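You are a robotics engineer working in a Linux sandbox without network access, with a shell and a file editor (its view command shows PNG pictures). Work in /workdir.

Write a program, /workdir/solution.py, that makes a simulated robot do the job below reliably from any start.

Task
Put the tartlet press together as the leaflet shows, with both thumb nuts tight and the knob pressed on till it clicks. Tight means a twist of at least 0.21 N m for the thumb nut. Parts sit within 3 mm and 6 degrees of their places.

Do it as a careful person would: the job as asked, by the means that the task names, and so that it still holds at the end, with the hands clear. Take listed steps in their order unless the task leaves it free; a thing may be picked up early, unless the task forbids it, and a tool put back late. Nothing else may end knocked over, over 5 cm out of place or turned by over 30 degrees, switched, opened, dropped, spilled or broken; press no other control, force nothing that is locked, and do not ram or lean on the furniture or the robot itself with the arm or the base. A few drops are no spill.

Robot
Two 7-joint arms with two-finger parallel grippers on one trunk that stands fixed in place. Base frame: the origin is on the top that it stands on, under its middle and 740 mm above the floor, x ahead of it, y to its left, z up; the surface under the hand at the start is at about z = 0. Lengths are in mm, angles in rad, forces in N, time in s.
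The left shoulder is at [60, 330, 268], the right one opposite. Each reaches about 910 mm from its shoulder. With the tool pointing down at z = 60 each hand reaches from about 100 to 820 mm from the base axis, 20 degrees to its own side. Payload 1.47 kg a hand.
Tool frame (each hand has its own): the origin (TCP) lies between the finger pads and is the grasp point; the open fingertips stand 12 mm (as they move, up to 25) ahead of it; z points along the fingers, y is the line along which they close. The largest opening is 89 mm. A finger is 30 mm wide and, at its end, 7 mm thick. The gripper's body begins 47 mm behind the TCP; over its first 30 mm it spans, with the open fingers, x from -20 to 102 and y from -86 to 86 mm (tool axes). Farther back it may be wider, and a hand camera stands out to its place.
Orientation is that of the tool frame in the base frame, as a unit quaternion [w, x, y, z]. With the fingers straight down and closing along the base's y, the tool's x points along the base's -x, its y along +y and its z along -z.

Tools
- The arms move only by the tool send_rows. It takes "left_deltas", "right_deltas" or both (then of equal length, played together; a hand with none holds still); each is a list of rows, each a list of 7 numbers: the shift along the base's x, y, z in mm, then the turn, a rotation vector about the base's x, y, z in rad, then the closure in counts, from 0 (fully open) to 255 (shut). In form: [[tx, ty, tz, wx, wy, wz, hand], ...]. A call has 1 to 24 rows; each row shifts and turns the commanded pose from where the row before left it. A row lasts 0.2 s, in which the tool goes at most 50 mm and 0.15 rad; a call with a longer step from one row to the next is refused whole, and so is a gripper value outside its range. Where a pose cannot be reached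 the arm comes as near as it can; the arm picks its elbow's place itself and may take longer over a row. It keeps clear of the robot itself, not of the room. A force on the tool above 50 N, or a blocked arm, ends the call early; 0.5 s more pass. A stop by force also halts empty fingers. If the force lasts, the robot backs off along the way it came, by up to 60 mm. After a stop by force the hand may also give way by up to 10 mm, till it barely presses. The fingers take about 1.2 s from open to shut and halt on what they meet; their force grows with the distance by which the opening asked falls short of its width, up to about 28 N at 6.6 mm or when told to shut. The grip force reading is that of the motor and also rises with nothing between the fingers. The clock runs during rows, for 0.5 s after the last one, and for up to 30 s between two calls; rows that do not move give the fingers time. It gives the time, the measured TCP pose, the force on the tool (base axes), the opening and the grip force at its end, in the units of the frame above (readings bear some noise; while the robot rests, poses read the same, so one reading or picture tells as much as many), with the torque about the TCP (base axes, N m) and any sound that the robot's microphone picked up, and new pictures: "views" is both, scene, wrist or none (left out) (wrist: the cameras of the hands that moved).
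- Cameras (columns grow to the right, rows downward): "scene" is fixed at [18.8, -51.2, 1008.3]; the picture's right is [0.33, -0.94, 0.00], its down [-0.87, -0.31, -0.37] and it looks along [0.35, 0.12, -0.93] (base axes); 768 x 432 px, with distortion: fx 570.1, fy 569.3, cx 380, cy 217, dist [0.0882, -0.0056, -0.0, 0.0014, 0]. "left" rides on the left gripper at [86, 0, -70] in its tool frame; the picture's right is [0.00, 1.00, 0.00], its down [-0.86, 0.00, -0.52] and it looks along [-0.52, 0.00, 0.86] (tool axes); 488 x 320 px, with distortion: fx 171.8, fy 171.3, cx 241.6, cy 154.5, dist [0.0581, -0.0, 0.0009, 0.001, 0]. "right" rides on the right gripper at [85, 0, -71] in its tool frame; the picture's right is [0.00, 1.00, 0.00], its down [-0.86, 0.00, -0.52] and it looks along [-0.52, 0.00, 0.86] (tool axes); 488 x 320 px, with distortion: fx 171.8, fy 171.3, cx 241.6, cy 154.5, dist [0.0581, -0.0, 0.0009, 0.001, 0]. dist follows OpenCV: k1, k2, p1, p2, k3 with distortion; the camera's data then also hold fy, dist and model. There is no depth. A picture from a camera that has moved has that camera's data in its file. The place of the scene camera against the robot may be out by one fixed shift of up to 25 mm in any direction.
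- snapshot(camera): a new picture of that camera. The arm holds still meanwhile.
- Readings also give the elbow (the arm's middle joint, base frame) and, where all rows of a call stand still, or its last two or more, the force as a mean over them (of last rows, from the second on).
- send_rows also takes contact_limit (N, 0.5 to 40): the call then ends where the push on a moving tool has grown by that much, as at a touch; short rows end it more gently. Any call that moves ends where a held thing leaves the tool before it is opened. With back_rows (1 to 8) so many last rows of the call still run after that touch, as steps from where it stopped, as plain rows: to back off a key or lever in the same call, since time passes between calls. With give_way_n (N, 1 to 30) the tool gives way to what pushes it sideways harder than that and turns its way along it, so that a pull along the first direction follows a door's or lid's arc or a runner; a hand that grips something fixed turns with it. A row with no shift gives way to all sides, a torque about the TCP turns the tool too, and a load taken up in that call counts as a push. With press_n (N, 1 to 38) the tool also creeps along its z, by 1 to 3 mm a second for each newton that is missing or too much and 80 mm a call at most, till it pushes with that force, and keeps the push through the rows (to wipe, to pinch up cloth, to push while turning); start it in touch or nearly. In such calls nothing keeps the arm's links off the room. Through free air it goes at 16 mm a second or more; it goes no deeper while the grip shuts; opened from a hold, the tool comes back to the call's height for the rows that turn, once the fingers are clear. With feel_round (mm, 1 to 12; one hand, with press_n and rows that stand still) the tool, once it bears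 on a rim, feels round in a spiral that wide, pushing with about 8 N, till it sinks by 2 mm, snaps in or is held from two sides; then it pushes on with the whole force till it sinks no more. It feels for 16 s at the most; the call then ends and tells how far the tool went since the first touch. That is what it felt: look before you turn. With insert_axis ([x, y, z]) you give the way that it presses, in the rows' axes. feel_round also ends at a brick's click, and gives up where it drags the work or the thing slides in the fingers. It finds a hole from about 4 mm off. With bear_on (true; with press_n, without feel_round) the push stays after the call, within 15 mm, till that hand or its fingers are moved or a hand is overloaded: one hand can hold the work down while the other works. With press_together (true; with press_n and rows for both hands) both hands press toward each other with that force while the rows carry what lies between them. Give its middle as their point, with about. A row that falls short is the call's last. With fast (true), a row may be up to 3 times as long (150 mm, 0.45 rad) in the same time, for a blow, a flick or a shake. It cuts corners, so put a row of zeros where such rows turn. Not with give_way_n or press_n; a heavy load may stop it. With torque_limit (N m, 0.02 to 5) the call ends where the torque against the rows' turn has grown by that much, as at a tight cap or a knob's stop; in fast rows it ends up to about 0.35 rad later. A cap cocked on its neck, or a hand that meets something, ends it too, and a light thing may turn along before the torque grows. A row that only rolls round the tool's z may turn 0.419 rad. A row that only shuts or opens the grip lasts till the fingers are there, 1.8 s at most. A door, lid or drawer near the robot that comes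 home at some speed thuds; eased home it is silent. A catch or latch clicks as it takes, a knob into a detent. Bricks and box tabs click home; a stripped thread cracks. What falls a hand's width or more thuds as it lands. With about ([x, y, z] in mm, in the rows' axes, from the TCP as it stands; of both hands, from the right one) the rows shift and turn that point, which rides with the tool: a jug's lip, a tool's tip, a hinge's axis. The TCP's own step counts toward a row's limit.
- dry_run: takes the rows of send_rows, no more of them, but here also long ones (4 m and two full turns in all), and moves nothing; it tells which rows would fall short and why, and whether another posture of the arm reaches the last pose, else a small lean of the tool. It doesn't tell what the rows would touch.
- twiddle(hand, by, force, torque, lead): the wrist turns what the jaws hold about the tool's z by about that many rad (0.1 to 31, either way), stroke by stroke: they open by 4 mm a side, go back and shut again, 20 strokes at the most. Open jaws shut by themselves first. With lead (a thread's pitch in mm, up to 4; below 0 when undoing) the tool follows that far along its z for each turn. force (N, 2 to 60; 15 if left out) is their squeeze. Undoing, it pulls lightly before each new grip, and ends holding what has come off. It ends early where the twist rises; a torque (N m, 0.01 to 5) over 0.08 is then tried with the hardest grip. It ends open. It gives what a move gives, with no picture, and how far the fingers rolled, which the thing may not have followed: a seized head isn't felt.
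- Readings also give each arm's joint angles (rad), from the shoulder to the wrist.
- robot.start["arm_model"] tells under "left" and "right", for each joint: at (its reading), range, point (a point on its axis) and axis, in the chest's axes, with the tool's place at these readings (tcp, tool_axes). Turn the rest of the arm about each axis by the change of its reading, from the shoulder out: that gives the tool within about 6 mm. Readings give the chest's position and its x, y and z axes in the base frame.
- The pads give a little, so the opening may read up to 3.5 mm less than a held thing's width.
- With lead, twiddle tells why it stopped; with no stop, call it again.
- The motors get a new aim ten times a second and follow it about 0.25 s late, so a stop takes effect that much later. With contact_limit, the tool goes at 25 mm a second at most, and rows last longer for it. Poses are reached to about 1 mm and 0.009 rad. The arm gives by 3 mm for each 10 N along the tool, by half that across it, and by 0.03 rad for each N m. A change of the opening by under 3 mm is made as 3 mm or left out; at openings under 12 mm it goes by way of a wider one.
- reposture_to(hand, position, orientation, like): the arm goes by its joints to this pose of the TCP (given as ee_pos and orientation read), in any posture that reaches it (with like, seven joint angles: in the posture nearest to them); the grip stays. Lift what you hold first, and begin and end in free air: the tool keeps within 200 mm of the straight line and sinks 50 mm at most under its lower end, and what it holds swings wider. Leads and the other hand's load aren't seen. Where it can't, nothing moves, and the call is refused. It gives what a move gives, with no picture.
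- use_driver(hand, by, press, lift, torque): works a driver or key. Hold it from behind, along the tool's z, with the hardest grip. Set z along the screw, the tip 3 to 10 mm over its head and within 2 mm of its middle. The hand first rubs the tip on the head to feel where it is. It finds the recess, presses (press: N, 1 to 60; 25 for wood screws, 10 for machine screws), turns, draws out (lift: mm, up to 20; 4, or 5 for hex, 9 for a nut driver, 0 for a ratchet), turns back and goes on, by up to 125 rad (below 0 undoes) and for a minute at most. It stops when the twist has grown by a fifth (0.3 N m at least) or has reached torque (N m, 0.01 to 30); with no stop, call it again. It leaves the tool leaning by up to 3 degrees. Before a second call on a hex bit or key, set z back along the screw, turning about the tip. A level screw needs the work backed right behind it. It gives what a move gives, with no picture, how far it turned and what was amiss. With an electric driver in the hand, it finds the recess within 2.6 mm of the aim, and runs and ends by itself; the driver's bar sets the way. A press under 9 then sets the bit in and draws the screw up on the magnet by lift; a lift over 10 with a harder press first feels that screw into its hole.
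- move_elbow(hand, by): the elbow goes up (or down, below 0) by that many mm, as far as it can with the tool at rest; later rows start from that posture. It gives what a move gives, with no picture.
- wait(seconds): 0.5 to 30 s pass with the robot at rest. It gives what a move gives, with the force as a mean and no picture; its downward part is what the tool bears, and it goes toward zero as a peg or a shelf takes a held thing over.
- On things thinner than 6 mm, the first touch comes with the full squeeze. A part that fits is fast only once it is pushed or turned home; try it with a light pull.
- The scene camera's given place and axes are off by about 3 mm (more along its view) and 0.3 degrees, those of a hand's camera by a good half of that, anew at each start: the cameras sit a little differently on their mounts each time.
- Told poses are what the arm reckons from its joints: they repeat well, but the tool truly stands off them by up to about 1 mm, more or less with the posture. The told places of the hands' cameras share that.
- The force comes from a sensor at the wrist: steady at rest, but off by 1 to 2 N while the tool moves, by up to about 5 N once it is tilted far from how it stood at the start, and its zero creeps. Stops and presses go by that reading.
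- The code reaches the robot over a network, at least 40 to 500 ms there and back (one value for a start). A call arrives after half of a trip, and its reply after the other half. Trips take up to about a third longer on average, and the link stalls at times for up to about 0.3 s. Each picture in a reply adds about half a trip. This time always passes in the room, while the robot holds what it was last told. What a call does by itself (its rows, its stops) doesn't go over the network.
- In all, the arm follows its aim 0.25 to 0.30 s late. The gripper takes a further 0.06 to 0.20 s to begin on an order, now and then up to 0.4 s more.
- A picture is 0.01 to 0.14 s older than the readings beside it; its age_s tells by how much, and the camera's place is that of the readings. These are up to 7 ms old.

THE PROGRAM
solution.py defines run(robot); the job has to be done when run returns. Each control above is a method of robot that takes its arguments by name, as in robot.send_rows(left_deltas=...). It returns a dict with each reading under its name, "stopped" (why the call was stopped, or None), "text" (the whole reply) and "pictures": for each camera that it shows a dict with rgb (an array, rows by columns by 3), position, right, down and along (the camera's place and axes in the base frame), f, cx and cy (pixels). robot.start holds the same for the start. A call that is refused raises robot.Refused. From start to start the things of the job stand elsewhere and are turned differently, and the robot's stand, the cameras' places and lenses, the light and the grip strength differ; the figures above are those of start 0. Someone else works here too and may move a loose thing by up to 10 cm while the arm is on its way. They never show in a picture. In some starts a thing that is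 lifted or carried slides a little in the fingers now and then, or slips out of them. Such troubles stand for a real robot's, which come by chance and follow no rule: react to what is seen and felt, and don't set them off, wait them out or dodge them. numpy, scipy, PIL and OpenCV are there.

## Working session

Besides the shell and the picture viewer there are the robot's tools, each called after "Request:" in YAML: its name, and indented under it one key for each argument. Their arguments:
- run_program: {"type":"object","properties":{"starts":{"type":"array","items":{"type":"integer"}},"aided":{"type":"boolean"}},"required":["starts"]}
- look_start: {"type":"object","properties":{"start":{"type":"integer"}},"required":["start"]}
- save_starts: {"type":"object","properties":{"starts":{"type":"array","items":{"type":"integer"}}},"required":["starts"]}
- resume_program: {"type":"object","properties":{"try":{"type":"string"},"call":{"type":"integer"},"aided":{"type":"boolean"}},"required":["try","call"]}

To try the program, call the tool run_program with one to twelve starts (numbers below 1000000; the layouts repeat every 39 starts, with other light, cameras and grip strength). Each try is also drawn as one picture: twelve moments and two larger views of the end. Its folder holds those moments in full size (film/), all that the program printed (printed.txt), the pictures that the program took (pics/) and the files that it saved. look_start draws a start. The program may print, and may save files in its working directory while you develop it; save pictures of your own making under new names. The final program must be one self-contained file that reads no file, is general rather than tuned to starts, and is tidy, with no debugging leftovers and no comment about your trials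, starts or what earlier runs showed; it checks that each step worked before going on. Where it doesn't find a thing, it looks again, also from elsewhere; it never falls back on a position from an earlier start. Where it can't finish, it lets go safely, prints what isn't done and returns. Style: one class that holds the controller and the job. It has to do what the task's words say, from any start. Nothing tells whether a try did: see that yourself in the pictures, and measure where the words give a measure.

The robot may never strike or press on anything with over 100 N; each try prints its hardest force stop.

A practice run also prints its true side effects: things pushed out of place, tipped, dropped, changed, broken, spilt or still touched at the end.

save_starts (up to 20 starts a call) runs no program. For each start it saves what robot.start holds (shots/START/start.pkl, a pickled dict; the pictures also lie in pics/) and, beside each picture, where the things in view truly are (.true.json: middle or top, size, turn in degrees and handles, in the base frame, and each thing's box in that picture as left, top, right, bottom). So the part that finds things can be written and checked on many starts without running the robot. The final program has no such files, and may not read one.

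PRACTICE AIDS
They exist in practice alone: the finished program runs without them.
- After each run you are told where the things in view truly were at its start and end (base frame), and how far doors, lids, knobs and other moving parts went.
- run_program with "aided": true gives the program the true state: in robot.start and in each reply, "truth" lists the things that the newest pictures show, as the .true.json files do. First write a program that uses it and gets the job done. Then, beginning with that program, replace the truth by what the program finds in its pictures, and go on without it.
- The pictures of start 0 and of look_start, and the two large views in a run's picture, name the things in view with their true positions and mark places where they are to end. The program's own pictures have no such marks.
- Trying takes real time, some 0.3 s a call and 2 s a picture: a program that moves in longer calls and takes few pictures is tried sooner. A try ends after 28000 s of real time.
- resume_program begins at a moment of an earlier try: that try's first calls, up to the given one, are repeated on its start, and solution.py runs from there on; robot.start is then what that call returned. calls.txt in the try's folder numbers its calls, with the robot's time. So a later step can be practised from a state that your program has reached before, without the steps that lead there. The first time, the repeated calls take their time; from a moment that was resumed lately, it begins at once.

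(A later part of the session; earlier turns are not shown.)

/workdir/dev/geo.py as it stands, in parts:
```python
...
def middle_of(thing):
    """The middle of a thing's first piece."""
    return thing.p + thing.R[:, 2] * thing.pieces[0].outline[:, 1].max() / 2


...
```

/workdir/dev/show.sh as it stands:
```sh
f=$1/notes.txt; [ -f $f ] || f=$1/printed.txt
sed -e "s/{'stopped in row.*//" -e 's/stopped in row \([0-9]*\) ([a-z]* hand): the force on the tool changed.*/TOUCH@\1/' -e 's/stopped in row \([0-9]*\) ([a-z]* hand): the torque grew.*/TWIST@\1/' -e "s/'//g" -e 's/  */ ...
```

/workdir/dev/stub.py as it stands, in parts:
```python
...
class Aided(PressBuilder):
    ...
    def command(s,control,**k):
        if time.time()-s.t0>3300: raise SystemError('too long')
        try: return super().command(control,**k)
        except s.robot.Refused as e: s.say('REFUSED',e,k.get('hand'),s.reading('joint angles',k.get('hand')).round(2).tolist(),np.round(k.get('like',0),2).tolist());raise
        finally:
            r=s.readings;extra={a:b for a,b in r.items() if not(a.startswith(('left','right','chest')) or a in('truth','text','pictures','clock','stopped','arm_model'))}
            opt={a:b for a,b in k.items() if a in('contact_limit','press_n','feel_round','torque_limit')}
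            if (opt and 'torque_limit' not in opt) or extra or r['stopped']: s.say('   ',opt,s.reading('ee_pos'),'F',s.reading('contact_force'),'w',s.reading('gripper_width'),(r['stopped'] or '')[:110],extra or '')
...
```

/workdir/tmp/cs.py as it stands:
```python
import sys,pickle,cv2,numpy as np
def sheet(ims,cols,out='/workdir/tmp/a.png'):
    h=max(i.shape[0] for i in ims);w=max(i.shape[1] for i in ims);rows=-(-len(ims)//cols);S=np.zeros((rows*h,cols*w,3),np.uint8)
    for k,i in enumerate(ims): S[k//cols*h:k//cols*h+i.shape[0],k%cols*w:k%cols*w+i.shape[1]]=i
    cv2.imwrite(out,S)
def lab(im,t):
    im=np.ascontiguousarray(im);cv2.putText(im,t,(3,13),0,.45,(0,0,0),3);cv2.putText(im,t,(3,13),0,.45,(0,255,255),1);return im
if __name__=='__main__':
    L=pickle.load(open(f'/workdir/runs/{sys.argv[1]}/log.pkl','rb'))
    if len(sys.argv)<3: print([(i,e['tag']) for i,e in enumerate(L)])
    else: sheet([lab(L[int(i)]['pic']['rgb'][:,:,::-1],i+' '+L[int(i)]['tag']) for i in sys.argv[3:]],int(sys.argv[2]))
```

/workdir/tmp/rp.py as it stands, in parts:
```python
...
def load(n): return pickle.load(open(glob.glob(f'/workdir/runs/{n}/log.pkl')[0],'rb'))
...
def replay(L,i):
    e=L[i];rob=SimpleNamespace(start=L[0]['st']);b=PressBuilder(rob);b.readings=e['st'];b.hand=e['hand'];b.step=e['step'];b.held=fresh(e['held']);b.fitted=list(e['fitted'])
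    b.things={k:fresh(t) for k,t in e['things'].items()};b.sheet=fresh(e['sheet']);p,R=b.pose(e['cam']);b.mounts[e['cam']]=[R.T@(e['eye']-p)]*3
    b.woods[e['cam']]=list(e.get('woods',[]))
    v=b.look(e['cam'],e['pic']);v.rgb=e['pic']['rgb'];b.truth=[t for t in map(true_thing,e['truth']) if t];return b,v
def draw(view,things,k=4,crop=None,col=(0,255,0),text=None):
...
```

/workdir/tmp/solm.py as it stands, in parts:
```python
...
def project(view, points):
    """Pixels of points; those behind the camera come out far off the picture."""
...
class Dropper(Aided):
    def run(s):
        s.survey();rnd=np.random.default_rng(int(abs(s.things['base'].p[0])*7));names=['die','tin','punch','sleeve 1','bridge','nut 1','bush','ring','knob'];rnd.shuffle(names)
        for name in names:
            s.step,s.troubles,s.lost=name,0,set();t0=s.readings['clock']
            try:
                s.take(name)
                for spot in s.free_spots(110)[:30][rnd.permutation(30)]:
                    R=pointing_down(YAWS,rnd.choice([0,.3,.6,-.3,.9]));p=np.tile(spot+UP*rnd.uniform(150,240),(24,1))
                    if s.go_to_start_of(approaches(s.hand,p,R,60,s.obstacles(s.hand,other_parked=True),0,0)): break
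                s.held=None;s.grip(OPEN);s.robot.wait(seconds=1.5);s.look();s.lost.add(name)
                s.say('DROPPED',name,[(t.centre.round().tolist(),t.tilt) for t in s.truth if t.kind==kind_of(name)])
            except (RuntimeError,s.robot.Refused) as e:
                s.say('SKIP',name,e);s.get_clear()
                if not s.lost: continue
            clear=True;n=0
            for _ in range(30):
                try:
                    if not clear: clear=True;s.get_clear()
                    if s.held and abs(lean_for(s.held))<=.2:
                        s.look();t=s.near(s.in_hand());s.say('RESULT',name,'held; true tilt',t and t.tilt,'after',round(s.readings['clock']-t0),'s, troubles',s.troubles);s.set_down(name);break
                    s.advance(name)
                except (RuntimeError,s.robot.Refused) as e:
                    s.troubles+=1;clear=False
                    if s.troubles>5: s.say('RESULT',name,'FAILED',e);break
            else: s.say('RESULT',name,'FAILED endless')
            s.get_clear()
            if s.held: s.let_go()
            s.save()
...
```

Request:
run_program:
  starts: [40,43,45,49,52,56,59,63]
  aided: true

```text
start 40: the program ran to its end; ended at 2386 s after 1352 calls; force stops 0; side effects: tp punch was dropped, not set down; tp bridge was dropped, not set down; tp nut0 was dropped, not set down; tp die was dropped, not set down; picture: runs/016_start40/film.png
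truly, at the start (base frame, mm): tartlet press base middle [376.0, 161.0, 67.0], turned 20.0 degrees; press die middle [434.0, 466.0, 12.0], turned -104.0 degrees; fluted tartlet tin middle [492.0, 278.0, 11.0], turned -81.0 degrees; press punch middle [227.0, 240.0, 58.0], turned 171.0 degrees; spacer sleeve middle [574.0, 438.0, 52.0], turned -132.0 degrees; spacer sleeve middle [521.0, 378.0, 52.0], turned -132.0 degrees; press bridge middle [101.0, -163.0, 8.0], turned 79.0 degrees; guide bush middle [142.0, 35.0, 12.0], turned 100.0 degrees; stop ring middle [223.0, 79.0, 5.0], turned -131.0 degrees; thumb nut middle [350.0, 375.0, 7.0], turned -26.0 degrees; thumb nut middle [145.0, 145.0, 7.0], turned -19.0 degrees; palm knob middle [199.0, -56.0, 18.0], turned -115.0 degrees; leaflet middle [542.0, -53.0, 133.0], turned -126.0 degrees; peg rack middle [548.0, 408.0, 17.0], turned -132.0 degrees
truly, at the end (base frame, mm):

start 43: the program ran to its end; ended at 1497 s after 964 calls; force stops 0; side effects: tp die was dropped, not set down; tp sleeve0 was dropped, not set down; tp punch was dropped, not set down; tp nut0 was dropped, not set down; tp bridge was dropped, not set down; picture: runs/016_start43/film.png
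truly, at the start (base frame, mm): tartlet press base middle [160.0, 122.0, 67.0], turned 61.0 degrees; press die middle [125.0, 515.0, 12.0], turned 128.0 degrees; fluted tartlet tin middle [424.0, 333.0, 11.0], turned 169.0 degrees; press punch middle [201.0, 346.0, 58.0], turned -17.0 degrees; spacer sleeve middle [238.0, 514.0, 52.0], turned -96.0 degrees; spacer sleeve middle [230.0, 434.0, 52.0], turned -96.0 degrees; press bridge middle [399.0, 96.0, 8.0], turned -178.0 degrees; stop ring middle [416.0, -11.0, 5.0], turned -79.0 degrees; thumb nut middle [52.0, -74.0, 7.0], turned -162.0 degrees; thumb nut middle [296.0, 16.0, 7.0], turned -166.0 degrees; palm knob middle [173.0, -151.0, 18.0], turned -168.0 degrees; leaflet middle [606.0, 338.0, 133.0], turned -90.0 degrees; peg rack middle [234.0, 474.0, 17.0], turned -96.0 degrees
truly, at the end (base frame, mm): tartlet press base middle [160.0, 122.0, 67.0], turned 61.0 degrees; press die middle [499.0, 5.0, 12.0], turned -66.0 degrees; fluted tartlet tin middle [661.0, -155.0, 11.0], turned -147.0 degrees; press punch middle [308.0, -189.0, 58.0], turned 168.0 degrees; spacer sleeve middle [307.0, -91.0, 40.0], turned -9.0 degrees; spacer sleeve middle [230.0, 434.0, 52.0], turned -96.0 degrees; press bridge middle [355.0, 246.0, 8.0], turned -45.0 degrees; guide bush middle [451.0, -92.0, 12.0], turned 60.0 degrees; stop ring middle [404.0, 53.0, 5.0], turned 13.0 degrees; thumb nut middle [214.0, -44.0, 7.0], turned 29.0 degrees; thumb nut middle [296.0, 16.0, 7.0], turned -166.0 degrees; palm knob middle [212.0, -140.0, 18.0], turned -154.0 degrees; leaflet middle [606.0, 338.0, 133.0], turned -90.0 degrees

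start 45: the program ran to its end; ended at 1302 s after 767 calls; force stops 0; side effects: tp bridge was dropped, not set down; tp nut1 was dropped, not set down; tp sleeve1 was dropped, not set down; tp die was dropped, not set down; picture: runs/016_start45/film.png
truly, at the start (base frame, mm): tartlet press base middle [346.0, -191.0, 67.0], turned -45.0 degrees; press die middle [316.0, 1.0, 12.0], turned -124.0 degrees; fluted tartlet tin middle [240.0, -49.0, 11.0], turned -24.0 degrees; press punch middle [112.0, 66.0, 58.0], turned -69.0 degrees; spacer sleeve middle [58.0, -93.0, 52.0], turned -73.0 degrees; spacer sleeve middle [81.0, -169.0, 52.0], turned -73.0 degrees; press bridge middle [276.0, -370.0, 8.0], turned -38.0 degrees; guide bush middle [477.0, -286.0, 12.0], turned -21.0 degrees; stop ring middle [549.0, -235.0, 5.0], turned 82.0 degrees; thumb nut middle [546.0, -307.0, 7.0], turned 43.0 degrees; thumb nut middle [285.0, -269.0, 7.0], turned 108.0 degrees; palm knob middle [484.0, -407.0, 18.0], turned 57.0 degrees; leaflet middle [545.0, 17.0, 133.0], turned -45.0 degrees; peg rack middle [69.0, -131.0, 17.0], turned -73.0 degrees
truly, at the end (base frame, mm): tartlet press base middle [346.0, -191.0, 67.0], turned -45.0 degrees; press die middle [211.0, -236.0, 12.0], turned 13.0 degrees; fluted tartlet tin middle [309.0, 3.0, 11.0], turned -10.0 degrees; press punch middle [213.0, -44.0, 58.0], turned -59.0 degrees; spacer sleeve middle [118.0, 52.0, 40.0], turned -136.0 degrees; press bridge middle [212.0, 196.0, 8.0], turned 15.0 degrees; guide bush middle [307.0, -332.0, 12.0], turned -72.0 degrees; stop ring middle [356.0, 244.0, 5.0], turned -135.0 degrees; thumb nut middle [546.0, -307.0, 7.0], turned 43.0 degrees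; thumb nut middle [213.0, 52.0, 7.0], turned 45.0 degrees; palm knob middle [546.0, -377.0, 18.0], turned 51.0 degrees; peg rack middle [69.0, -131.0, 17.0], turned -73.0 degrees

start 49: the program ran to its end; ended at 2688 s after 1615 calls; force stops 0; side effects: tp sleeve0 was dropped, not set down; tp nut0 was dropped, not set down; tp punch was dropped, not set down; picture: runs/016_start49/film.png
truly, at the start (base frame, mm): tartlet press base middle [327.0, 138.0, 67.0], turned -165.0 degrees; press die middle [186.0, 300.0, 12.0], turned 174.0 degrees; fluted tartlet tin middle [262.0, 500.0, 11.0], turned -3.0 degrees; press punch middle [417.0, 274.0, 58.0], turned 38.0 degrees; spacer sleeve middle [317.0, 379.0, 52.0], turned -100.0 degrees; spacer sleeve middle [304.0, 301.0, 52.0], turned -100.0 degrees; press bridge middle [236.0, -305.0, 8.0], turned -6.0 degrees; guide bush middle [423.0, -75.0, 12.0], turned -16.0 degrees; stop ring middle [177.0, -82.0, 5.0], turned -9.0 degrees; thumb nut middle [452.0, -8.0, 7.0], turned -30.0 degrees; thumb nut middle [229.0, -26.0, 7.0], turned 121.0 degrees; palm knob middle [346.0, -194.0, 18.0], turned 2.0 degrees; leaflet middle [620.0, 307.0, 133.0], turned -83.0 degrees; peg rack middle [310.0, 340.0, 17.0], turned -100.0 degrees
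truly, at the end (base frame, mm): tartlet press base middle [327.0, 138.0, 67.0], turned -165.0 degrees; press die middle [308.0, -91.0, 12.0], turned 41.0 degrees; fluted tartlet tin middle [165.0, 52.0, 11.0], turned -171.0 degrees; press punch middle [501.0, -92.0, 58.0], turned -102.0 degrees; spacer sleeve middle [405.0, -93.0, 40.0], turned -159.0 degrees; spacer sleeve middle [304.0, 301.0, 52.0], turned -100.0 degrees; press bridge middle [309.0, -235.0, 8.0], turned -105.0 degrees; guide bush middle [357.0, 4.0, 12.0], turned 21.0 degrees; stop ring middle [214.0, -139.0, 5.0], turned 108.0 degrees; thumb nut middle [453.0, 4.0, 7.0], turned -81.0 degrees; thumb nut middle [229.0, -26.0, 7.0], turned 121.0 degrees; palm knob middle [780.0, -486.0, 19.0], turned -6.0 degrees; leaflet middle [620.0, 307.0, 133.0], turned -83.0 degrees; peg rack middle [310.0, 340.0, 17.0], turned -100.0 degrees

start 52: the program ran to its end; ended at 2444 s after 1579 calls; force stops 1, the hardest at 50 N; side effects: tp ring on the floor; tp nut1 was dropped, not set down; tp die was dropped, not set down; tp bridge was dropped, not set down; picture: runs/016_start52/film.png
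truly, at the start (base frame, mm): tartlet press base middle [409.0, -213.0, 67.0], turned 46.0 degrees; press die middle [283.0, 95.0, 12.0], turned 179.0 degrees; fluted tartlet tin middle [429.0, 106.0, 11.0], turned -140.0 degrees; press punch middle [422.0, 233.0, 58.0], turned 29.0 degrees; spacer sleeve middle [111.0, 175.0, 52.0], turned -72.0 degrees; spacer sleeve middle [135.0, 98.0, 52.0], turned -72.0 degrees; press bridge middle [148.0, -244.0, 8.0], turned 98.0 degrees; guide bush middle [306.0, -420.0, 12.0], turned -66.0 degrees; stop ring middle [245.0, -497.0, 5.0], turned 61.0 degrees; thumb nut middle [239.0, -252.0, 7.0], turned 147.0 degrees; thumb nut middle [287.0, -22.0, 7.0], turned -94.0 degrees; palm knob middle [180.0, -383.0, 18.0], turned 122.0 degrees; leaflet middle [601.0, 139.0, 133.0], turned -94.0 degrees
truly, at the end (base frame, mm): tartlet press base middle [409.0, -213.0, 67.0], turned 46.0 degrees; press die middle [309.0, 4.0, 12.0], turned -158.0 degrees; fluted tartlet tin middle [405.0, 5.0, 11.0], turned -155.0 degrees; press punch middle [402.0, 148.0, 58.0], turned -125.0 degrees; spacer sleeve middle [111.0, 175.0, 52.0], turned -72.0 degrees; spacer sleeve middle [211.0, -93.0, 40.0], turned 72.0 degrees; press bridge middle [261.0, 195.0, 8.0], turned 30.0 degrees; guide bush middle [115.0, -94.0, 12.0], turned 106.0 degrees; thumb nut middle [239.0, -252.0, 7.0], turned 147.0 degrees; thumb nut middle [308.0, -92.0, 7.0], turned 21.0 degrees; palm knob middle [212.0, 3.0, 18.0], turned -75.0 degrees; peg rack middle [123.0, 137.0, 17.0], turned -72.0 degrees

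start 56: the program ran to its end; ended at 2011 s after 1142 calls; force stops 0; side effects: tp bridge was dropped, not set down; tp nut1 was dropped, not set down; tp die was dropped, not set down; picture: runs/016_start56/film.png
truly, at the start (base frame, mm): tartlet press base middle [367.0, 96.0, 67.0], turned -32.0 degrees; press die middle [377.0, 331.0, 12.0], turned 128.0 degrees; fluted tartlet tin middle [167.0, 170.0, 11.0], turned -112.0 degrees; press punch middle [275.0, 457.0, 58.0], turned -8.0 degrees; spacer sleeve middle [192.0, 348.0, 52.0], turned -112.0 degrees; spacer sleeve middle [162.0, 274.0, 52.0], turned -112.0 degrees; press bridge middle [347.0, -165.0, 8.0], turned 98.0 degrees; guide bush middle [234.0, -75.0, 12.0], turned 71.0 degrees; stop ring middle [202.0, 64.0, 5.0], turned 174.0 degrees; thumb nut middle [205.0, 1.0, 7.0], turned -77.0 degrees; thumb nut middle [108.0, -68.0, 7.0], turned -88.0 degrees; palm knob middle [274.0, -164.0, 18.0], turned -63.0 degrees; leaflet middle [613.0, 167.0, 133.0], turned -96.0 degrees; peg rack middle [177.0, 311.0, 17.0], turned -112.0 degrees
truly, at the end (base frame, mm):

start 59: the program ran to its end; ended at 2246 s after 1339 calls; force stops 0; side effects: tp tin on the floor; tp nut0 was dropped, not set down; tp die was dropped, not set down; tp bridge was dropped, not set down; tp sleeve1 was dropped, not set down; picture: runs/016_start59/film.png
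truly, at the start (base frame, mm): tartlet press base middle [338.0, 256.0, 67.0], turned 77.0 degrees; press die middle [334.0, 75.0, 12.0], turned 44.0 degrees; fluted tartlet tin middle [187.0, 332.0, 11.0], turned -12.0 degrees; press punch middle [350.0, 414.0, 58.0], turned 4.0 degrees; spacer sleeve middle [188.0, 563.0, 52.0], turned -117.0 degrees; spacer sleeve middle [152.0, 491.0, 52.0], turned -117.0 degrees; press bridge middle [176.0, -151.0, 8.0], turned -92.0 degrees; guide bush middle [61.0, 122.0, 12.0], turned -22.0 degrees; stop ring middle [264.0, 89.0, 5.0], turned -94.0 degrees; thumb nut middle [216.0, 152.0, 7.0], turned 48.0 degrees; thumb nut middle [182.0, 212.0, 7.0], turned -34.0 degrees; palm knob middle [202.0, 92.0, 18.0], turned -83.0 degrees; leaflet middle [544.0, 320.0, 133.0], turned -89.0 degrees; peg rack middle [170.0, 527.0, 17.0], turned -117.0 degrees
truly, at the end (base frame, mm):

start 63: the program ran to its end; ended at 1816 s after 1024 calls; force stops 0; side effects: tp punch was dropped, not set down; tp bridge was dropped, not set down; tp sleeve1 was dropped, not set down; tp die was dropped, not set down; tp nut0 was dropped, not set down; picture: runs/016_start63/film.png
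truly, at the start (base frame, mm): tartlet press base middle [295.0, 369.0, 67.0], turned 175.0 degrees; fluted tartlet tin middle [174.0, 181.0, 11.0], turned 67.0 degrees; press punch middle [399.0, 549.0, 58.0], turned 94.0 degrees; spacer sleeve middle [273.0, 596.0, 52.0], turned -89.0 degrees; spacer sleeve middle [275.0, 516.0, 52.0], turned -89.0 degrees; press bridge middle [437.0, 102.0, 8.0], turned 113.0 degrees; guide bush middle [258.0, 135.0, 12.0], turned 75.0 degrees; stop ring middle [276.0, 216.0, 5.0], turned 141.0 degrees; thumb nut middle [279.0, 6.0, 7.0], turned 85.0 degrees; thumb nut middle [115.0, 77.0, 7.0], turned 88.0 degrees; palm knob middle [185.0, 59.0, 18.0], turned -167.0 degrees; leaflet middle [571.0, 449.0, 133.0], turned -94.0 degrees; peg rack middle [274.0, 556.0, 17.0], turned -89.0 degrees
truly, at the end (base frame, mm):
```

```bash
cd /workdir; for d in runs/016*; do echo $d; grep -hE 'DROPPED|RESULT|SKIP|CRASH|GAVE' $d/notes.txt | sed -e 's/^\[[0-9|]*\] //' -e "s/\.0//g" | awk '/^DROPPED/{printf "  %s -> ",substr($0,9);next}{print}' | sed -e 's/RESULT [a-z]*\( 1\)\? //' -e 's/held; true tilt/ok/' -e 's/after //;s/, troubles/ tr/'; done
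```

```text
runs/016_start40
  punch [([262, -284, 58], 0)] -> ok 0 86 s tr 0
  ring [([-112, -194, 5], 180)] -> ok 180 130 s tr 0
  die [([270, -340, 12], 0)] -> ok 0 70 s tr 0
  bush [([740, 340, 12], 0)] -> ok 0 79 s tr 0
  knob [([-258, 75, 18], 180)] -> ok 0 229 s tr 0
  sleeve 1 [([574, 438, 52], 0), ([792, 322, 10], 90)] -> ok 180 915 s tr 1
  bridge [([-67, 150, 8], 0)] -> ok 0 108 s tr 0
  nut 1 [([236, 278, 14], 90), ([145, 145, 7], 0)] -> ok 180 144 s tr 0
  tin [] -> FAILED the fingers did not close on the part
runs/016_start43
  sleeve 1 [([381, -161, 10], 90), ([230, 434, 52], 0)] -> ok 180 146 s tr 0
  nut 1 [([365, -249, 7], 0), ([296, 16, 7], 0)] -> ok 0 75 s tr 0
  bush [([594, -51, 12], 180)] -> ok 0 197 s tr 0
  tin [([661, -155, 11], 180)] -> FAILED the tin is not where it was
  die [([405, -291, 12], 0)] -> ok 0 96 s tr 0
  knob [([355, -284, 18], 0)] -> ok 0 87 s tr 0
  punch [([354, -339, 20], 95)] -> ok 0 135 s tr 0
  bridge [([387, -380, 8], 0)] -> ok 0 93 s tr 1
  ring [([244, -402, 5], 0)] -> ok 0 76 s tr 0
runs/016_start45
  nut 1 [([546, -307, 7], 0), ([308, -571, 7], 0)] -> ok 0 78 s tr 0
  bridge [([-236, 58, 8], 0)] -> ok 0 162 s tr 0
SKIP knob the knob has moved
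  ring [([286, 461, 5], 180)] -> ok 180 134 s tr 0
  die [([-131, -140, 12], 0)] -> ok 0 135 s tr 0
  bush [([198, -501, 12], 180)] -> ok 0 246 s tr 0
  tin [([-196, 17, 11], 0)] -> ok 1 120 s tr 0
  punch [([261, -478, 58], 0)] -> ok 0 72 s tr 0
  sleeve 1 [([58, -93, 52], 0), ([-70, 151, 40], 0)] -> ok 0 99 s tr 0
runs/016_start49
  bush [([582, -95, 12], 180)] -> ok 0 206 s tr 0
SKIP die the part slipped out of the fingers
ok 0 309 s tr 0
  sleeve 1 [([645, -240, 10], 90), ([304, 301, 52], 0)] -> ok 1 270 s tr 1
  tin [([550, -221, 11], 0)] -> ok 0 89 s tr 0
  knob [([780, -486, 19], 145)] -> FAILED the knob was not found
SKIP bridge the part slipped out of the fingers
ok 0 105 s tr 1
  ring [([344, -475, 12], 90)] -> ok 180 111 s tr 1
  punch [([639, -250, 20], 95)] -> ok 0 199 s tr 0
  nut 1 [([644, -341, 7], 0), ([229, -26, 7], 0)] -> ok 0 70 s tr 0
runs/016_start52
  ring [] -> FAILED the ring was not found
  tin [([293, 350, 11], 0)] -> ok 0 66 s tr 0
SKIP sleeve 1 the part slipped out of the fingers
ok 0 133 s tr 0
  punch [([645, -238, 58], 0)] -> ok 0 72 s tr 0
  nut 1 [([239, -252, 7], 0), ([425, 421, 7], 0)] -> ok 0 79 s tr 0
  knob [([324, 477, 19], 65)] -> ok 0 140 s tr 0
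  die [([489, 291, 12], 180)] -> ok 0 178 s tr 0
  bridge [([244, 312, 8], 0)] -> ok 0 73 s tr 0
  bush [([199, -389, 12], 180)] -> ok 0 227 s tr 1
runs/016_start56
  ring [([602, -116, 5], 0)] -> ok 0 87 s tr 0
  tin [([482, -303, 11], 180)] -> FAILED the tin is not where it was
  punch [([268, 546, 20], 95)] -> ok 0 155 s tr 1
  nut 1 [([205, 1, 7], 0), ([430, -513, 14], 90)] -> ok 0 150 s tr 0
  knob [([13, 670, 19], 65)] -> ok 0 164 s tr 0
  bush [([425, -407, 12], 180)] -> ok 0 286 s tr 1
  bridge [([247, -335, 8], 180)] -> ok 180 77 s tr 0
  die [] -> ok None 78 s tr 0
  sleeve 1 [] -> ok None 86 s tr 0
runs/016_start59
  die [([456, -215, 12], 180)] -> ok 180 80 s tr 0
  knob [] -> ok None 162 s tr 0
  sleeve 1 [] -> ok None 147 s tr 0
  ring [] -> ok None 75 s tr 0
  nut 1 [] -> ok None 121 s tr 0
  punch [] -> FAILED endless
  bridge [] -> ok None 80 s tr 0
  bush [] -> ok None 210 s tr 0
  tin [] -> FAILED the tin was not found
runs/016_start63
  bush [([546, 30, 12], 180)] -> ok 0 220 s tr 0
  sleeve 1 [([273, 596, 52], 0), ([230, -156, 10], 90)] -> ok 180 144 s tr 0
  die [] -> ok None 75 s tr 0
  knob [] -> ok None 225 s tr 0
  tin [] -> FAILED no hand reaches the part
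  punch [] -> ok None 174 s tr 0
  ring [] -> ok None 99 s tr 0
  bridge [] -> ok None 71 s tr 0
  nut 1 [] -> ok None 144 s tr 0
```

```bash
cd /workdir && sh dev/show.sh runs/016_start43 | awk '/DROPPED tin/{f=1} f' | grep -v HOME | head -24; echo; sh dev/show.sh runs/016_start40 | awk '/DROPPED tin/{f=1} f' | grep -v HOME | head -24; echo;  sh dev/show.sh runs/016_start59 | awk '/DROPPED die/{f=1} f' | grep -v HOME | head -16; echo; sh dev/show.sh runs/016_start52 | grep -B12 -A8 'F \[[^]]*[3-9][0-9]\.[^]]*\]\|50 N'
```

```text
[530|93] DROPPED tin [([661.0, -155.0, 11.0], 180)]
[530|93] >> search tin
[537|94] plan left [461. -34. 300.] yaw 0.8 lean 0.4 rise 0 cost -1.3
[540|94] plan left [ 343. -121. 300.] yaw 0.52 lean 0.4 rise 0 cost -1.3
[544|95] plan left [418. 157. 300.] yaw 0.25 lean 0.4 rise 0 cost -1.3
[556|96] plan right [ 508. -408. 300.] yaw 1.3 lean 0.4 rise 0 cost -1.4
[564|97] plan right [231. -32. 300.] yaw -0.96 lean 0.4 rise 0 cost -1.3
[572|97] plan right [ 323. -416. 300.] yaw 1.67 lean 0.4 rise 0 cost -1.2
[578|98] plan right [ 563. -116. 190.] yaw 0.8 lean 0.4 rise 0 cost -1.3
[581|99] plan right [ 619. -284. 190.] yaw 0.87 lean 0.4 rise 0 cost -0.7
[585|100] plan right [ 504. -249. 190.] yaw 0.94 lean 0.4 rise 0 cost -1.2
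[591|100] plan right [541. 26. 190.] yaw 0.2 lean 0.4 rise 0 cost -1.2
[594|101] plan right [ 548. -361. 190.] yaw -0.12 lean 0.4 rise 0 cost -1.4
[595|101] >> take tin
[600|102] plan right [ 655. -156. 29.] yaw 3.14 lean -0.58 rise 190 cost 23.1
[602|102] TROUBLE take the tin is not where it was
[604|102] >> search tin
[608|103] plan right [570. -38. 300.] yaw 0.27 lean 0.4 rise 0 cost -1.1
[612|103] plan right [ 409. -107. 300.] yaw 1.01 lean 0.4 rise 0 cost -1.2
[617|104] plan right [ 560. -470. 300.] yaw 1.27 lean 0.4 rise 0 cost -1.1
[625|105] plan right [315. -19. 300.] yaw -0.78 lean 0.4 rise 0 cost -1.3
[629|105] plan right [ 241. -232. 300.] yaw -1.02 lean 0.4 rise 0 cost -0.9
[633|106] posture off right 0.17 [ 0.81 0.09 -0.38 2.2 -0.25 0.51 0.6 ] [ 0.644 0.086 -0.216 2.19 -0.265 0.518 0.609]
[633|106] plan right [ 563. -118. 190.] yaw 0.03 lean 0.4 rise 0 cost -1.3

[1969|415] DROPPED tin []
[1969|415] >> search tin
[1975|415] plan left [345. 340. 300.] yaw -1.95 lean 0.4 rise 0 cost -1.3
[1979|416] plan left [136. 420. 300.] yaw -1.77 lean 0.4 rise 0 cost -0.5
[1988|417] plan left [475. 393. 190.] yaw 2.45 lean 0.4 rise 0 cost -1.1
[1998|417] plan left [350. 468. 190.] yaw -1.7 lean 0.4 rise 0 cost -1.3
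[2006|418] plan left [465. 262. 190.] yaw 1.15 lean 0.4 rise 0 cost -1.3
[2007|419] >> take tin
[2016|423] plan left [417. 384. 29.] yaw -1.05 lean -0.58 rise 190 cost 22.7
[2017|423] check #214 tin z 219 err ? 
[2022|424] TROUBLE take the tin is not where it was
[2024|424] >> search tin
[2029|424] plan left [501. 388. 300.] yaw 2.36 lean 0.4 rise 0 cost -1.2
[2038|424] plan left [285. 454. 300.] yaw -1.68 lean 0.4 rise 0 cost -1.2
[2042|425] posture off left 0.15 [ 0.7 0.05 -1.06 2.13 0.41 1.23 -2.28] [ 0.557 0.033 -0.908 2.131 0.394 1.223 -2.269]
[2042|425] plan left [475. 399. 190.] yaw -1.74 lean 0.4 rise 0 cost -1.2
[2046|426] plan left [321. 429. 190.] yaw -1.62 lean 0.4 rise 0 cost -1.1
[2054|426] plan left [467. 262. 190.] yaw 1.16 lean 0.4 rise 0 cost -1.3
[2055|427] >> take tin
[2064|431] plan left [418. 384. 29.] yaw -1.05 lean -0.58 rise 190 cost 22.7
[2066|431] check #221 tin z 219 err ? 
[2068|432] TROUBLE take the tin is not where it was
[2071|432] >> search tin
[2074|432] plan left [501. 385. 300.] yaw -1.96 lean 0.4 rise 0 cost -1.2

[80|21] DROPPED die [([456.0, -215.0, 12.0], 180)]
[80|21] >> search die
[86|21] plan left [537. -89. 300.] yaw -1.91 lean 0.4 rise 0 cost -0.7
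[90|22] plan left [ 514. -201. 190.] yaw -1.69 lean 0.4 rise 0 cost -0.8
[94|23] plan left [ 362. -170. 190.] yaw -1.66 lean 0.4 rise 0 cost -1.3
[95|24] NOTE #15 die [ 456. -216. 24.] -> [ 456. -216. 0.] err [-0.4, -1.1] tilt 0/180
[95|24] >> take die
[107|26] plan right [ 456. -216. 30.] yaw 1.31 lean 0.0 rise 190 cost 0.9
[108|26] check #16 die z 220 err [-2.9, -0.3] tilt 0/180 
[113|27] check #17 die z 74 err [-0.9, -0.5] tilt 0/180 
[119|27] {cl: 4} [ 455.2 -216.7 30.1] F [ 0. 0.3 -0.1] w 75.9 
[119|27] check #18 die z 30 err [-0.3, -0.2] tilt 0/180 
[126|27] RESULT die held; true tilt 180 after 80 s, troubles 0
[126|27] >> set_down die
[131|29] plan right [308. 4. 30.] yaw 1.83 lean -0.0 rise 150 cost -1.2
[137|29] {cl: 3} [307.5 3.9 30.1] F [ 0.5 0.2 -0.2] w 58.0 TOUCH@10

[2244|359] NOTE #253 bush [ 204. -393. 0.] -> [ 199. -392. 24.] err [0.1, -2.5] tilt 180/180
[2244|359] >> take bush
[2255|360] plan right [ 204. -393. 31.] yaw -0.26 lean -0.58 rise 190 cost 22.8
[2257|361] check #254 bush z 222 err [-0.1, -1.7] tilt 180/180 
[2260|361] check #255 bush z 76 err [0.7, -0.7] tilt 180/180 
[2266|361] {cl: 4} [ 204.2 -391.4 31.4] F [-0.2 -0.4 0.6] w 48.9 
[2266|361] check #256 bush z 31 err [0.9, -0.7] tilt 180/180 
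[2272|361] >> fit bush
[2272|361] >> set_down bush
[2279|363] REFUSED it found no way there; nothing moved right [1.09, -0.89, 0.77, 2.94, -0.35, 1.15, 1.7] [1.38, -0.85, 0.98, 2.99, -0.44, 1.07, 2.07]
[2279|363] REFUSED it found no way there; nothing moved right [1.09, -0.89, 0.77, 2.94, -0.35, 1.15, 1.7] [1.38, -0.85, 0.98, 2.99, -0.44, 1.07, 2.07]
[2279|363] REFUSED it found no way there; nothing moved right [1.09, -0.89, 0.77, 2.94, -0.35, 1.15, 1.7] [1.38, -0.85, 0.98, 2.99, -0.44, 1.07, 2.07]
[2283|364] {} [ 41.2 -482.7 35.4] F [-0.5 -0.6 0.8] w 29.7 stopped (right hand): the force on the tool passed its limit at 50 N (the readings are from after the stop); t 
[2283|364] TROUBLE fit stopped (right hand): the force on the tool passed its limit at 50 N (the readings are from after the stop); the commanded pose is now the measured
[2285|364] {} [ 41.3 -482.4 165.4] F [-0.7 -0.7 0.3] w 29.7 {stops so far: 1, the hardest at 50 N}
[2285|364] >> fit bush
[2285|364] >> set_down bush
[2288|365] {} [ -83.3 -441.5 103. ] F [-0.1 0.1 0.3] w 29.7 {stops so far: 1, the hardest at 50 N}
[2288|365] REFUSED it found no way there; nothing moved right [-0.96, -0.13, -1.05, 2.63, -0.44, 1.45, 2.03] [-1.36, 0.36, -1.61, 2.81, -0.44, 1.26, 2.05]
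[2288|365] {} [ -83.3 -441.5 103. ] F [-0.1 0.1 0.3] w 29.7 {stops so far: 1, the hardest at 50 N}
[2288|365] REFUSED it found no way there; nothing moved right [-0.96, -0.13, -1.05, 2.63, -0.44, 1.45, 2.03] [-1.36, 0.36, -1.6, 2.81, -0.44, 1.26, 2.05]
[2288|365] {} [ -83.3 -441.5 103. ] F [-0.1 0.1 0.3] w 29.7 {stops so far: 1, the hardest at 50 N}
[2289|365] {} [-107.4 -312. 88.9] F [-0.2 0.1 0.2] w 29.7 {stops so far: 1, the hardest at 50 N}
[2290|365] {} [ -71.4 -193.2 107. ] F [-1. 0.1 0.5] w 29.7 {stops so far: 1, the hardest at 50 N}
[2292|365] {} [ 11.6 -116.7 141.7] F [-0.5 -0.3 0.5] w 29.7 {stops so far: 1, the hardest at 50 N}
[2293|365] {} [109. -94.2 177.1] F [ 0.2 -0.1 0.7] w 29.7 {stops so far: 1, the hardest at 50 N}
[2293|365] plan right [109. -94. 27.] yaw 0.26 lean 1.1 rise 150 cost 2.7
[2295|365] {} [109. -93.7 42.8] F [0. 0.3 0.1] w 29.7 {stops so far: 1, the hardest at 50 N}
[2298|365] {cl: 3} [108.7 -92.9 24.4] F [-1.2 0.3 1.3] w 29.7 TOUCH@11
[2299|365] {} [108.7 -92.9 24.4] F [-0.5 0.3 0.4] w 40.8 {stops so far: 1, the hardest at 50 N}
[2301|365] {} [108.5 -94.1 177.1] F [-0.2 -0.1 0.5] w 40.8 {stops so far: 1, the hardest at 50 N}
[2301|365] >> search bush
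[2303|366] {} [ 178.3 -120.1 389.4] F [-0.2 0.3 0.4] w 40.8 {stops so far: 1, the hardest at 50 N}
[2305|366] {} [197.7 -69.8 299.9] F [-0.1 -0.4 0.8] w 40.8 {stops so far: 1, the hardest at 50 N}
[2305|366] plan right [198. -70. 300.] yaw -1.69 lean 0.4 rise 0 cost -0.5
[2306|366] {} [197.7 -70. 299.9] F [-0.2 -0.4 0.9] w 88.8 {stops so far: 1, the hardest at 50 N}
[2306|367] HOME #260 bush False -0.0 shown 1.0 true [-278.2 122.8 -102. ]
[2306|367] NOTE #260 bush [116. -91. 0.] -> [121. -90. 15.] err [1.7, 0.7] tilt 90/90
[2311|367] {} [182. -89.2 244. ] F [-0.3 -0.3 0.4] w 88.8 {stops so far: 1, the hardest at 50 N}
[2315|367] {} [ 179.1 -106.1 189.8] F [-0.5 0.3 0.5] w 88.8 {stops so far: 1, the hardest at 50 N}
[2315|367] plan right [ 179. -106. 190.] yaw -3.0 lean 0.4 rise 0 cost 0.3
[2316|367] {} [ 179.1 -106. 189.8] F [-0.4 0.1 0.1] w 88.8 {stops so far: 1, the hardest at 50 N}
[2326|376] {} [271.6 98.7 668.8] F [-0.8 0. 0.9] w 88.8 {stops so far: 1, the hardest at 50 N}
[2328|376] {} [ 17.4 -142.9 1094.3] F [-0.5 -0.4 0.5] w 88.8 {stops so far: 1, the hardest at 50 N}
[2330|376] {} [-254.5 -381.1 1085.3] F [-0.4 -0.4 0.8] w 88.8 {stops so far: 1, the hardest at 50 N}
[2332|376] {} [-441. 4.4 878.6] F [-0.8 -0.6 0.1] w 88.8 {stops so far: 1, the hardest at 50 N}
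[2335|376] {} [-691.8 -111. 405.4] F [-0.3 -0.5 0.7] w 88.8 {stops so far: 1, the hardest at 50 N}
[2337|376] {} [-571.9 -609.6 150.2] F [-0.2 -0.3 0.4] w 88.8 {stops so far: 1, the hardest at 50 N}
[2339|376] {} [ 132.4 -823.8 143.5] F [-0.6 -0.3 0.6] w 88.8 {stops so far: 1, the hardest at 50 N}
[2342|376] {} [ 366.6 -362.3 299.3] F [-1.2 -0.2 0.7] w 88.8 {stops so far: 1, the hardest at 50 N}
[2345|376] {} [ 169.1 -216.1 189.9] F [-0.3 -0.3 0.5] w 88.8 {stops so far: 1, the hardest at 50 N}
[2345|376] plan right [ 169. -216. 190.] yaw 3.14 lean 0.4 rise 0 cost 0.1
[2346|376] {} [ 168.9 -216.2 189.7] F [-0.2 -0.1 0.7] w 88.8 {stops so far: 1, the hardest at 50 N}
[2346|380] >> take bush
[2353|381] {} [ 174.9 -198.7 198.3] F [-0.1 0.3 0.1] w 88.8 {stops so far: 1, the hardest at 50 N}
[2357|381] {} [138.1 -87.1 226.4] F [-0.2 -0.8 0.9] w 88.8 {stops so far: 1, the hardest at 50 N}
[2357|381] plan right [138. -87. 37.] yaw 0.24 lean -0.3 rise 190 cost 3.8
[2358|381] {} [138.2 -87.1 226.3] F [-0.6 -0.5 0.9] w 48.0 {stops so far: 1, the hardest at 50 N}
[2358|381] check #263 bush z 226 err [0.1, 1.6] tilt 90/90 
[2361|381] {} [136.7 -85. 81.4] F [-0.5 -0.3 0.9] w 48.0 {stops so far: 1, the hardest at 50 N}
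[2362|381] {} [137.5 -84.9 82.4] F [-0.5 -0.2 0.7] w 48.0 {stops so far: 1, the hardest at 50 N}
[2362|381] {} [136.7 -85.2 81. ] F [-0.2 -0.6 0.6] w 48.0 {stops so far: 1, the hardest at 50 N}
[2362|382] check #264 bush z 81 err [-0.6, 1.6] tilt 90/90 
[2364|382] {} [136.4 -84. 82.1] F [-0.4 -0.3 0.7] w 48.0 {stops so far: 1, the hardest at 50 N}
[2364|382] {} [135. -85.1 81.2] F [ 0.2 -0.2 0.5] w 48.0 {stops so far: 1, the hardest at 50 N}
[2365|382] {} [136.3 -85. 81.3] F [-0.3 0.2 0.5] w 48.0 {stops so far: 1, the hardest at 50 N}
[2368|382] {cl: 4} [137.3 -86. 36.5] F [-0.3 -0.3 0.7] w 48.0 {stops so far: 1, the hardest at 50 N}
[2368|382] check #265 bush z 36 err [-1.7, 1.3] tilt 90/90 
[2369|382] {} [134.6 -85. 36.9] F [-0.4 -0.2 0.3] w 48.0 {stops so far: 1, the hardest at 50 N}
[2370|382] {} [134.8 -84.9 36.8] F [-0.5 0.1 0.3] w 48.0 {stops so far: 1, the hardest at 50 N}
[2370|382] {} [134.6 -85.1 36.8] F [-0.2 -0.1 0.5] w 48.0 {stops so far: 1, the hardest at 50 N}
[2372|382] {} [134.6 -85.1 36.8] F [-0.2 -0.4 0.6] w 29.1 {stops so far: 1, the hardest at 50 N}
[2374|382] {} [135.1 -85.5 226.3] F [-0.4 -0.5 0.2] w 29.1 {stops so far: 1, the hardest at 50 N}
[2374|382] >> fit bush
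[2374|382] >> set_down bush
[2377|383] {} [313.4 -12.3 115.8] F [-0.3 -0.1 0.9] w 29.1 {stops so far: 1, the hardest at 50 N}
[2380|383] {} [ 124.8 -108.5 137.3] F [-0.6 -0.4 0. ] w 29.1 {stops so far: 1, the hardest at 50 N}
[2380|383] plan right [ 125. -108. 27.] yaw 2.09 lean 1.1 rise 110 cost 3.3
[2381|383] {} [ 125.1 -107.4 42.9] F [-0.3 -0.6 0.1] w 29.1 {stops so far: 1, the hardest at 50 N}
[2384|383] {cl: 3} [ 125. -107.6 25.2] F [-0.6 0.1 1.1] w 29.1 TOUCH@11
[2385|383] {} [ 125. -107.7 25.1] F [-0.6 -0.4 0.4] w 41.1 {stops so far: 1, the hardest at 50 N}
[2387|383] {} [ 125.3 -107.8 136.7] F [-0.6 -0.2 0.2] w 41.1 {stops so far: 1, the hardest at 50 N}
[2387|383] >> search bush
[2389|384] {} [214.9 -53.5 126.1] F [-0.8 -0.1 0.9] w 41.1 {stops so far: 1, the hardest at 50 N}
[2391|384] {} [371.3 -29.1 97.4] F [-0.5 0.1 0.5] w 41.1 {stops so far: 1, the hardest at 50 N}
[2392|384] {} [365. -53.6 162.9] F [-0.6 -0.3 0.4] w 41.1 {stops so far: 1, the hardest at 50 N}
[2394|384] {} [ 197.6 -113.8 300.1] F [-0.4 -0.3 0.1] w 41.1 {stops so far: 1, the hardest at 50 N}
[2394|384] plan right [ 198. -114. 300.] yaw -2.6 lean 0.4 rise 0 cost -0.9
[2396|384] {} [ 197.6 -113.8 300. ] F [-0.3 -0.4 0.2] w 88.8 {stops so far: 1, the hardest at 50 N}
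[2396|384] HOME #268 bush False 0.0 shown 0.0 true [-293.2 115.8 -105. ]
[2398|385] {} [ 177.1 -100.7 189.4] F [-0.3 -0.5 0.3] w 88.8 {stops so far: 1, the hardest at 50 N}
[2398|385] plan right [ 177. -100. 190.] yaw -2.84 lean 0.4 rise 0 cost -0.9
[2399|385] {} [ 177. -100.7 189.5] F [-0.1 -0.3 0.4] w 88.8 {stops so far: 1, the hardest at 50 N}
[2402|386] {} [183.8 49.5 190.2] F [-0.7 -0.3 0. ] w 88.8 {stops so far: 1, the hardest at 50 N}
[2402|386] plan right [184. 50. 190.] yaw 3.08 lean 0.4 rise 0 cost -1.2
[2403|386] {} [184. 49.3 190. ] F [-0.3 -0.5 0.1] w 88.8 {stops so far: 1, the hardest at 50 N}
[2403|391] >> take bush
[2412|394] {} [116.1 -94.2 228.4] F [-0.2 -0.2 0.2] w 88.8 {stops so far: 1, the hardest at 50 N}
[2412|394] plan right [117. -94. 38.] yaw -1.83 lean 0.0 rise 190 cost 0.7
[2413|394] {} [116.2 -94.4 228.4] F [-0.2 -0.3 0.4] w 48.9 {stops so far: 1, the hardest at 50 N}
[2413|395] check #271 bush z 228 err [1.6, 1.7] 
[2416|395] {} [117.7 -93.4 82.5] F [-0.6 -0.6 0.5] w 48.9 {stops so far: 1, the hardest at 50 N}
[2417|395] {} [117.8 -93.3 83.7] F [-0.4 -0.5 0.4] w 48.9 {stops so far: 1, the hardest at 50 N}
[2418|395] {} [117.8 -93.2 83.7] F [-0.6 -0.3 0.6] w 48.9 {stops so far: 1, the hardest at 50 N}
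[2418|395] check #272 bush z 84 err [1.1, 1.8] 
[2419|395] {} [117.2 -93.3 82.6] F [-0.6 -0.3 0.1] w 48.9 {stops so far: 1, the hardest at 50 N}
[2420|395] {} [116.3 -93. 83.7] F [-0.6 0.1 0.6] w 48.9 {stops so far: 1, the hardest at 50 N}
[2421|395] {} [116.9 -93.1 84. ] F [-0.6 -0.5 0.1] w 48.9 {stops so far: 1, the hardest at 50 N}
[2424|395] {cl: 4} [117.5 -93.4 37.4] F [-0.7 -0.2 0.3] w 48.9 {stops so far: 1, the hardest at 50 N}
[2424|395] check #273 bush z 37 err [1.4, 1.7] 
[2425|395] {} [117.3 -93.6 38.4] F [-0.3 0.1 0.3] w 48.9 {stops so far: 1, the hardest at 50 N}
[2426|395] {} [117.2 -93.6 38.5] F [-0.6 -0.3 0.2] w 30.0 {stops so far: 1, the hardest at 50 N}
[2429|395] {} [117. -93.7 227.7] F [-0.2 -0.4 0.1] w 30.0 {stops so far: 1, the hardest at 50 N}
[2429|395] RESULT bush held; true tilt 0 after 227 s, troubles 1
[2429|395] >> set_down bush
[2434|397] {} [115.9 -92.2 188.7] F [-0.4 0.1 0.2] w 30.0 {stops so far: 1, the hardest at 50 N}
[2434|397] plan right [116. -92. 38.] yaw 1.31 lean 0.0 rise 150 cost 0.6
[2437|397] {} [115.8 -92. 54.4] F [-0.8 -0.3 0.6] w 30.0 {stops so far: 1, the hardest at 50 N}
[2439|397] {cl: 3} [116.4 -91.5 38.5] F [-0.1 -0.5 0.9] w 30.0 TOUCH@10
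[2440|397] {} [116.4 -91.5 38.5] F [-0.1 -0.3 0.1] w 40.8 {stops so far: 1, the hardest at 50 N}
[2442|397] {} [115.3 -91.6 188.8] F [-0.2 -0.5 0.6] w 40.8 {stops so far: 1, the hardest at 50 N}
[2444|397] {} [115.7 -91.3 240. ] F [-0.3 -0.7 0.3] w 40.8 {stops so far: 1, the hardest at 50 N}
[2444|397] end []
```

```bash
cd /workdir && sed -i "s/'stopped','arm_model'))}/'stopped','arm_model','stops so far'))}/" dev/stub.py; sh dev/show.sh runs/016_start59 | awk '/DROPPED punch/{f=1} /RESULT punch/{f=0} f' | grep -E '>>|NOTE|TROUBLE|HELD|lean (1|-0.[3-9]|0.[5-9])' | cut -c1-110 | head -34; echo; sh dev/show.sh runs/016_start40 | awk '/DROPPED sleeve/{f=1} /RESULT sleeve/{f=0} f' | grep -E '>> s|NOTE|TROUBLE|HELD|NO WAY|lean (1|-0.[3-9]|0.[5-9])' | cut -c1-110 | head -30; cat > tmp/e9.py <<'EOF'
from rp import *
ims=[]
for n,I in eval(sys.argv[1]):
    L=load(n)
    for i in I:
        b,v=replay(L,i);t=b.things.get(b.step);ims+=[draw(v,[t] if t else [],4,160,text=f'{n} {i}')[:]];v.blockers=[]
        q=(project(v,middle_of(t))+.5).astype(int);w=int(max(14,9000/norm(t.p-v.eye)));im=cv2.copyMakeBorder(v.rgb[:,:,::-1],w,w,w,w,0)[q[1]:q[1]+2*w,q[0]:q[0]+2*w];ims[-1]=lab(cv2.resize(im,(300,300),interpolation=cv2.INTER_CUBIC),f'{n} {i}')
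sheet(ims,6)
EOF
python tmp/e9.py "[('016_start59',(14,15,16,17,18,11)),('016_start40',(212,213,214,215,221,219))]"
```

```text
[738|123] >> search punch
[756|133] >> take punch
[788|134] >> fit punch
[788|134] >> set_down punch
[793|136] plan right [545. -8. 70.] yaw -0.26 lean 1.1 rise 150 cost -0.4
[802|136] >> search punch
[806|138] NOTE #107 punch [500. 4. 0.] -> [521. 0. 30.] err ?
[819|146] >> take punch
[849|147] >> fit punch
[849|147] >> set_down punch
[849|147] HELD #113 punch moved [ 0.3 -0. 4. ] tilt 100 | err None true tilt None
[853|149] plan right [553. -10. 64.] yaw 2.88 lean -0.62 rise 150 cost -0.9
[862|149] >> search punch
[868|151] NOTE #115 punch [500. 5. 0.] -> [514. 4. 30.] err ?
[882|160] >> take punch
[913|162] >> fit punch
[913|162] >> set_down punch
[913|162] HELD #121 punch moved [0.3 0. 3.5] tilt 99 | err None true tilt None
[917|163] plan right [548. -24. 64.] yaw 2.62 lean -0.62 rise 150 cost -0.9
[926|163] >> search punch
[932|166] NOTE #123 punch [500. 4. 0.] -> [513. -0. 30.] err ?
[947|174] >> take punch
[980|176] >> fit punch
[980|176] >> set_down punch
[985|177] plan right [546. -8. 69.] yaw -0.26 lean 1.1 rise 150 cost -0.4
[994|177] >> search punch
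[999|180] NOTE #131 punch [500. 4. 0.] -> [522. 0. 30.] err ?
[1015|190] >> take punch
[1045|191] >> fit punch
[1045|191] >> set_down punch
[1045|191] HELD #137 punch moved [0.6 0. 3.9] tilt 99 | err None true tilt None
[1049|193] plan right [548. -24. 65.] yaw 2.62 lean -0.62 rise 150 cost -0.9
[1058|193] >> search punch
[1064|195] NOTE #139 punch [500. 5. 0.] -> [512. 0. 30.] err ?

[740|143] >> search sleeve 1
[755|150] NOTE #96 sleeve 1 [829. 339. 10.] -> [757. 301. 10.] err [0.7, -1.8] tilt 90/90
[781|151] >> set_down sleeve 1
[789|153] plan left [96. 63. 62.] yaw 2.62 lean 1.1 rise 150 cost 0.4
[797|153] >> search sleeve 1
[801|154] NOTE #102 sleeve 1 [116. 52. 0.] -> [57. 84. 10.] err [-0.7, -1.4] tilt 90/90
[817|161] NOTE #104 sleeve 1 [57. 84. 10.] -> [126. 46. 10.] err [-0.4, -0.3] tilt 90/90
[831|163] plan left [89. 67. 29.] yaw 2.63 lean 0.95 rise 190 cost 25.0
[849|163] >> set_down sleeve 1
[852|165] plan left [81. 72. 36.] yaw 2.62 lean 1.1 rise 150 cost 2.9
[861|165] >> search sleeve 1
[864|166] NOTE #110 sleeve 1 [116. 52. 0.] -> [46. 92. 10.] err [-2.5, -0.8] tilt 90/90
[879|172] NOTE #112 sleeve 1 [46. 92. 10.] -> [117. 53. 10.] err [-1.1, -0.5] tilt 90/90
[893|173] plan left [80. 73. 28.] yaw 2.63 lean 1.05 rise 25 cost 26.7
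[909|174] >> set_down sleeve 1
[914|175] plan left [81. 72. 30.] yaw 2.62 lean 1.1 rise 150 cost 3.3
[923|176] >> search sleeve 1
[926|178] NOTE #118 sleeve 1 [117. 52. 0.] -> [45. 92. 10.] err [-2.0, 0.1] tilt 90/90
[943|185] NOTE #120 sleeve 1 [45. 92. 10.] -> [116. 53. 10.] err [-0.8, 0.7] tilt 90/90
[1050|212] NO WAY 22
[1155|242] NO WAY 8
[1155|242] TROUBLE take no hand reaches the part
[1157|242] >> search sleeve 1
[1160|244] NOTE #121 sleeve 1 [116. 53. 10.] -> [45. 91. 10.] err [-2.4, -0.1] tilt 90/90
[1180|252] NOTE #123 sleeve 1 [45. 91. 10.] -> [117. 54. 10.] err [-0.0, 0.5] tilt 90/90
[1240|273] plan right [80. 73. 28.] yaw 2.65 lean 1.05 rise 25 cost 27.3
[1255|274] >> set_down sleeve 1
[1259|276] plan right [81. 72. 30.] yaw 2.62 lean 1.1 rise 150 cost 4.7
[1268|276] >> search sleeve 1
[1272|278] NOTE #129 sleeve 1 [116. 52. 0.] -> [45. 93. 10.] err [-1.6, -0.5] tilt 90/90
```

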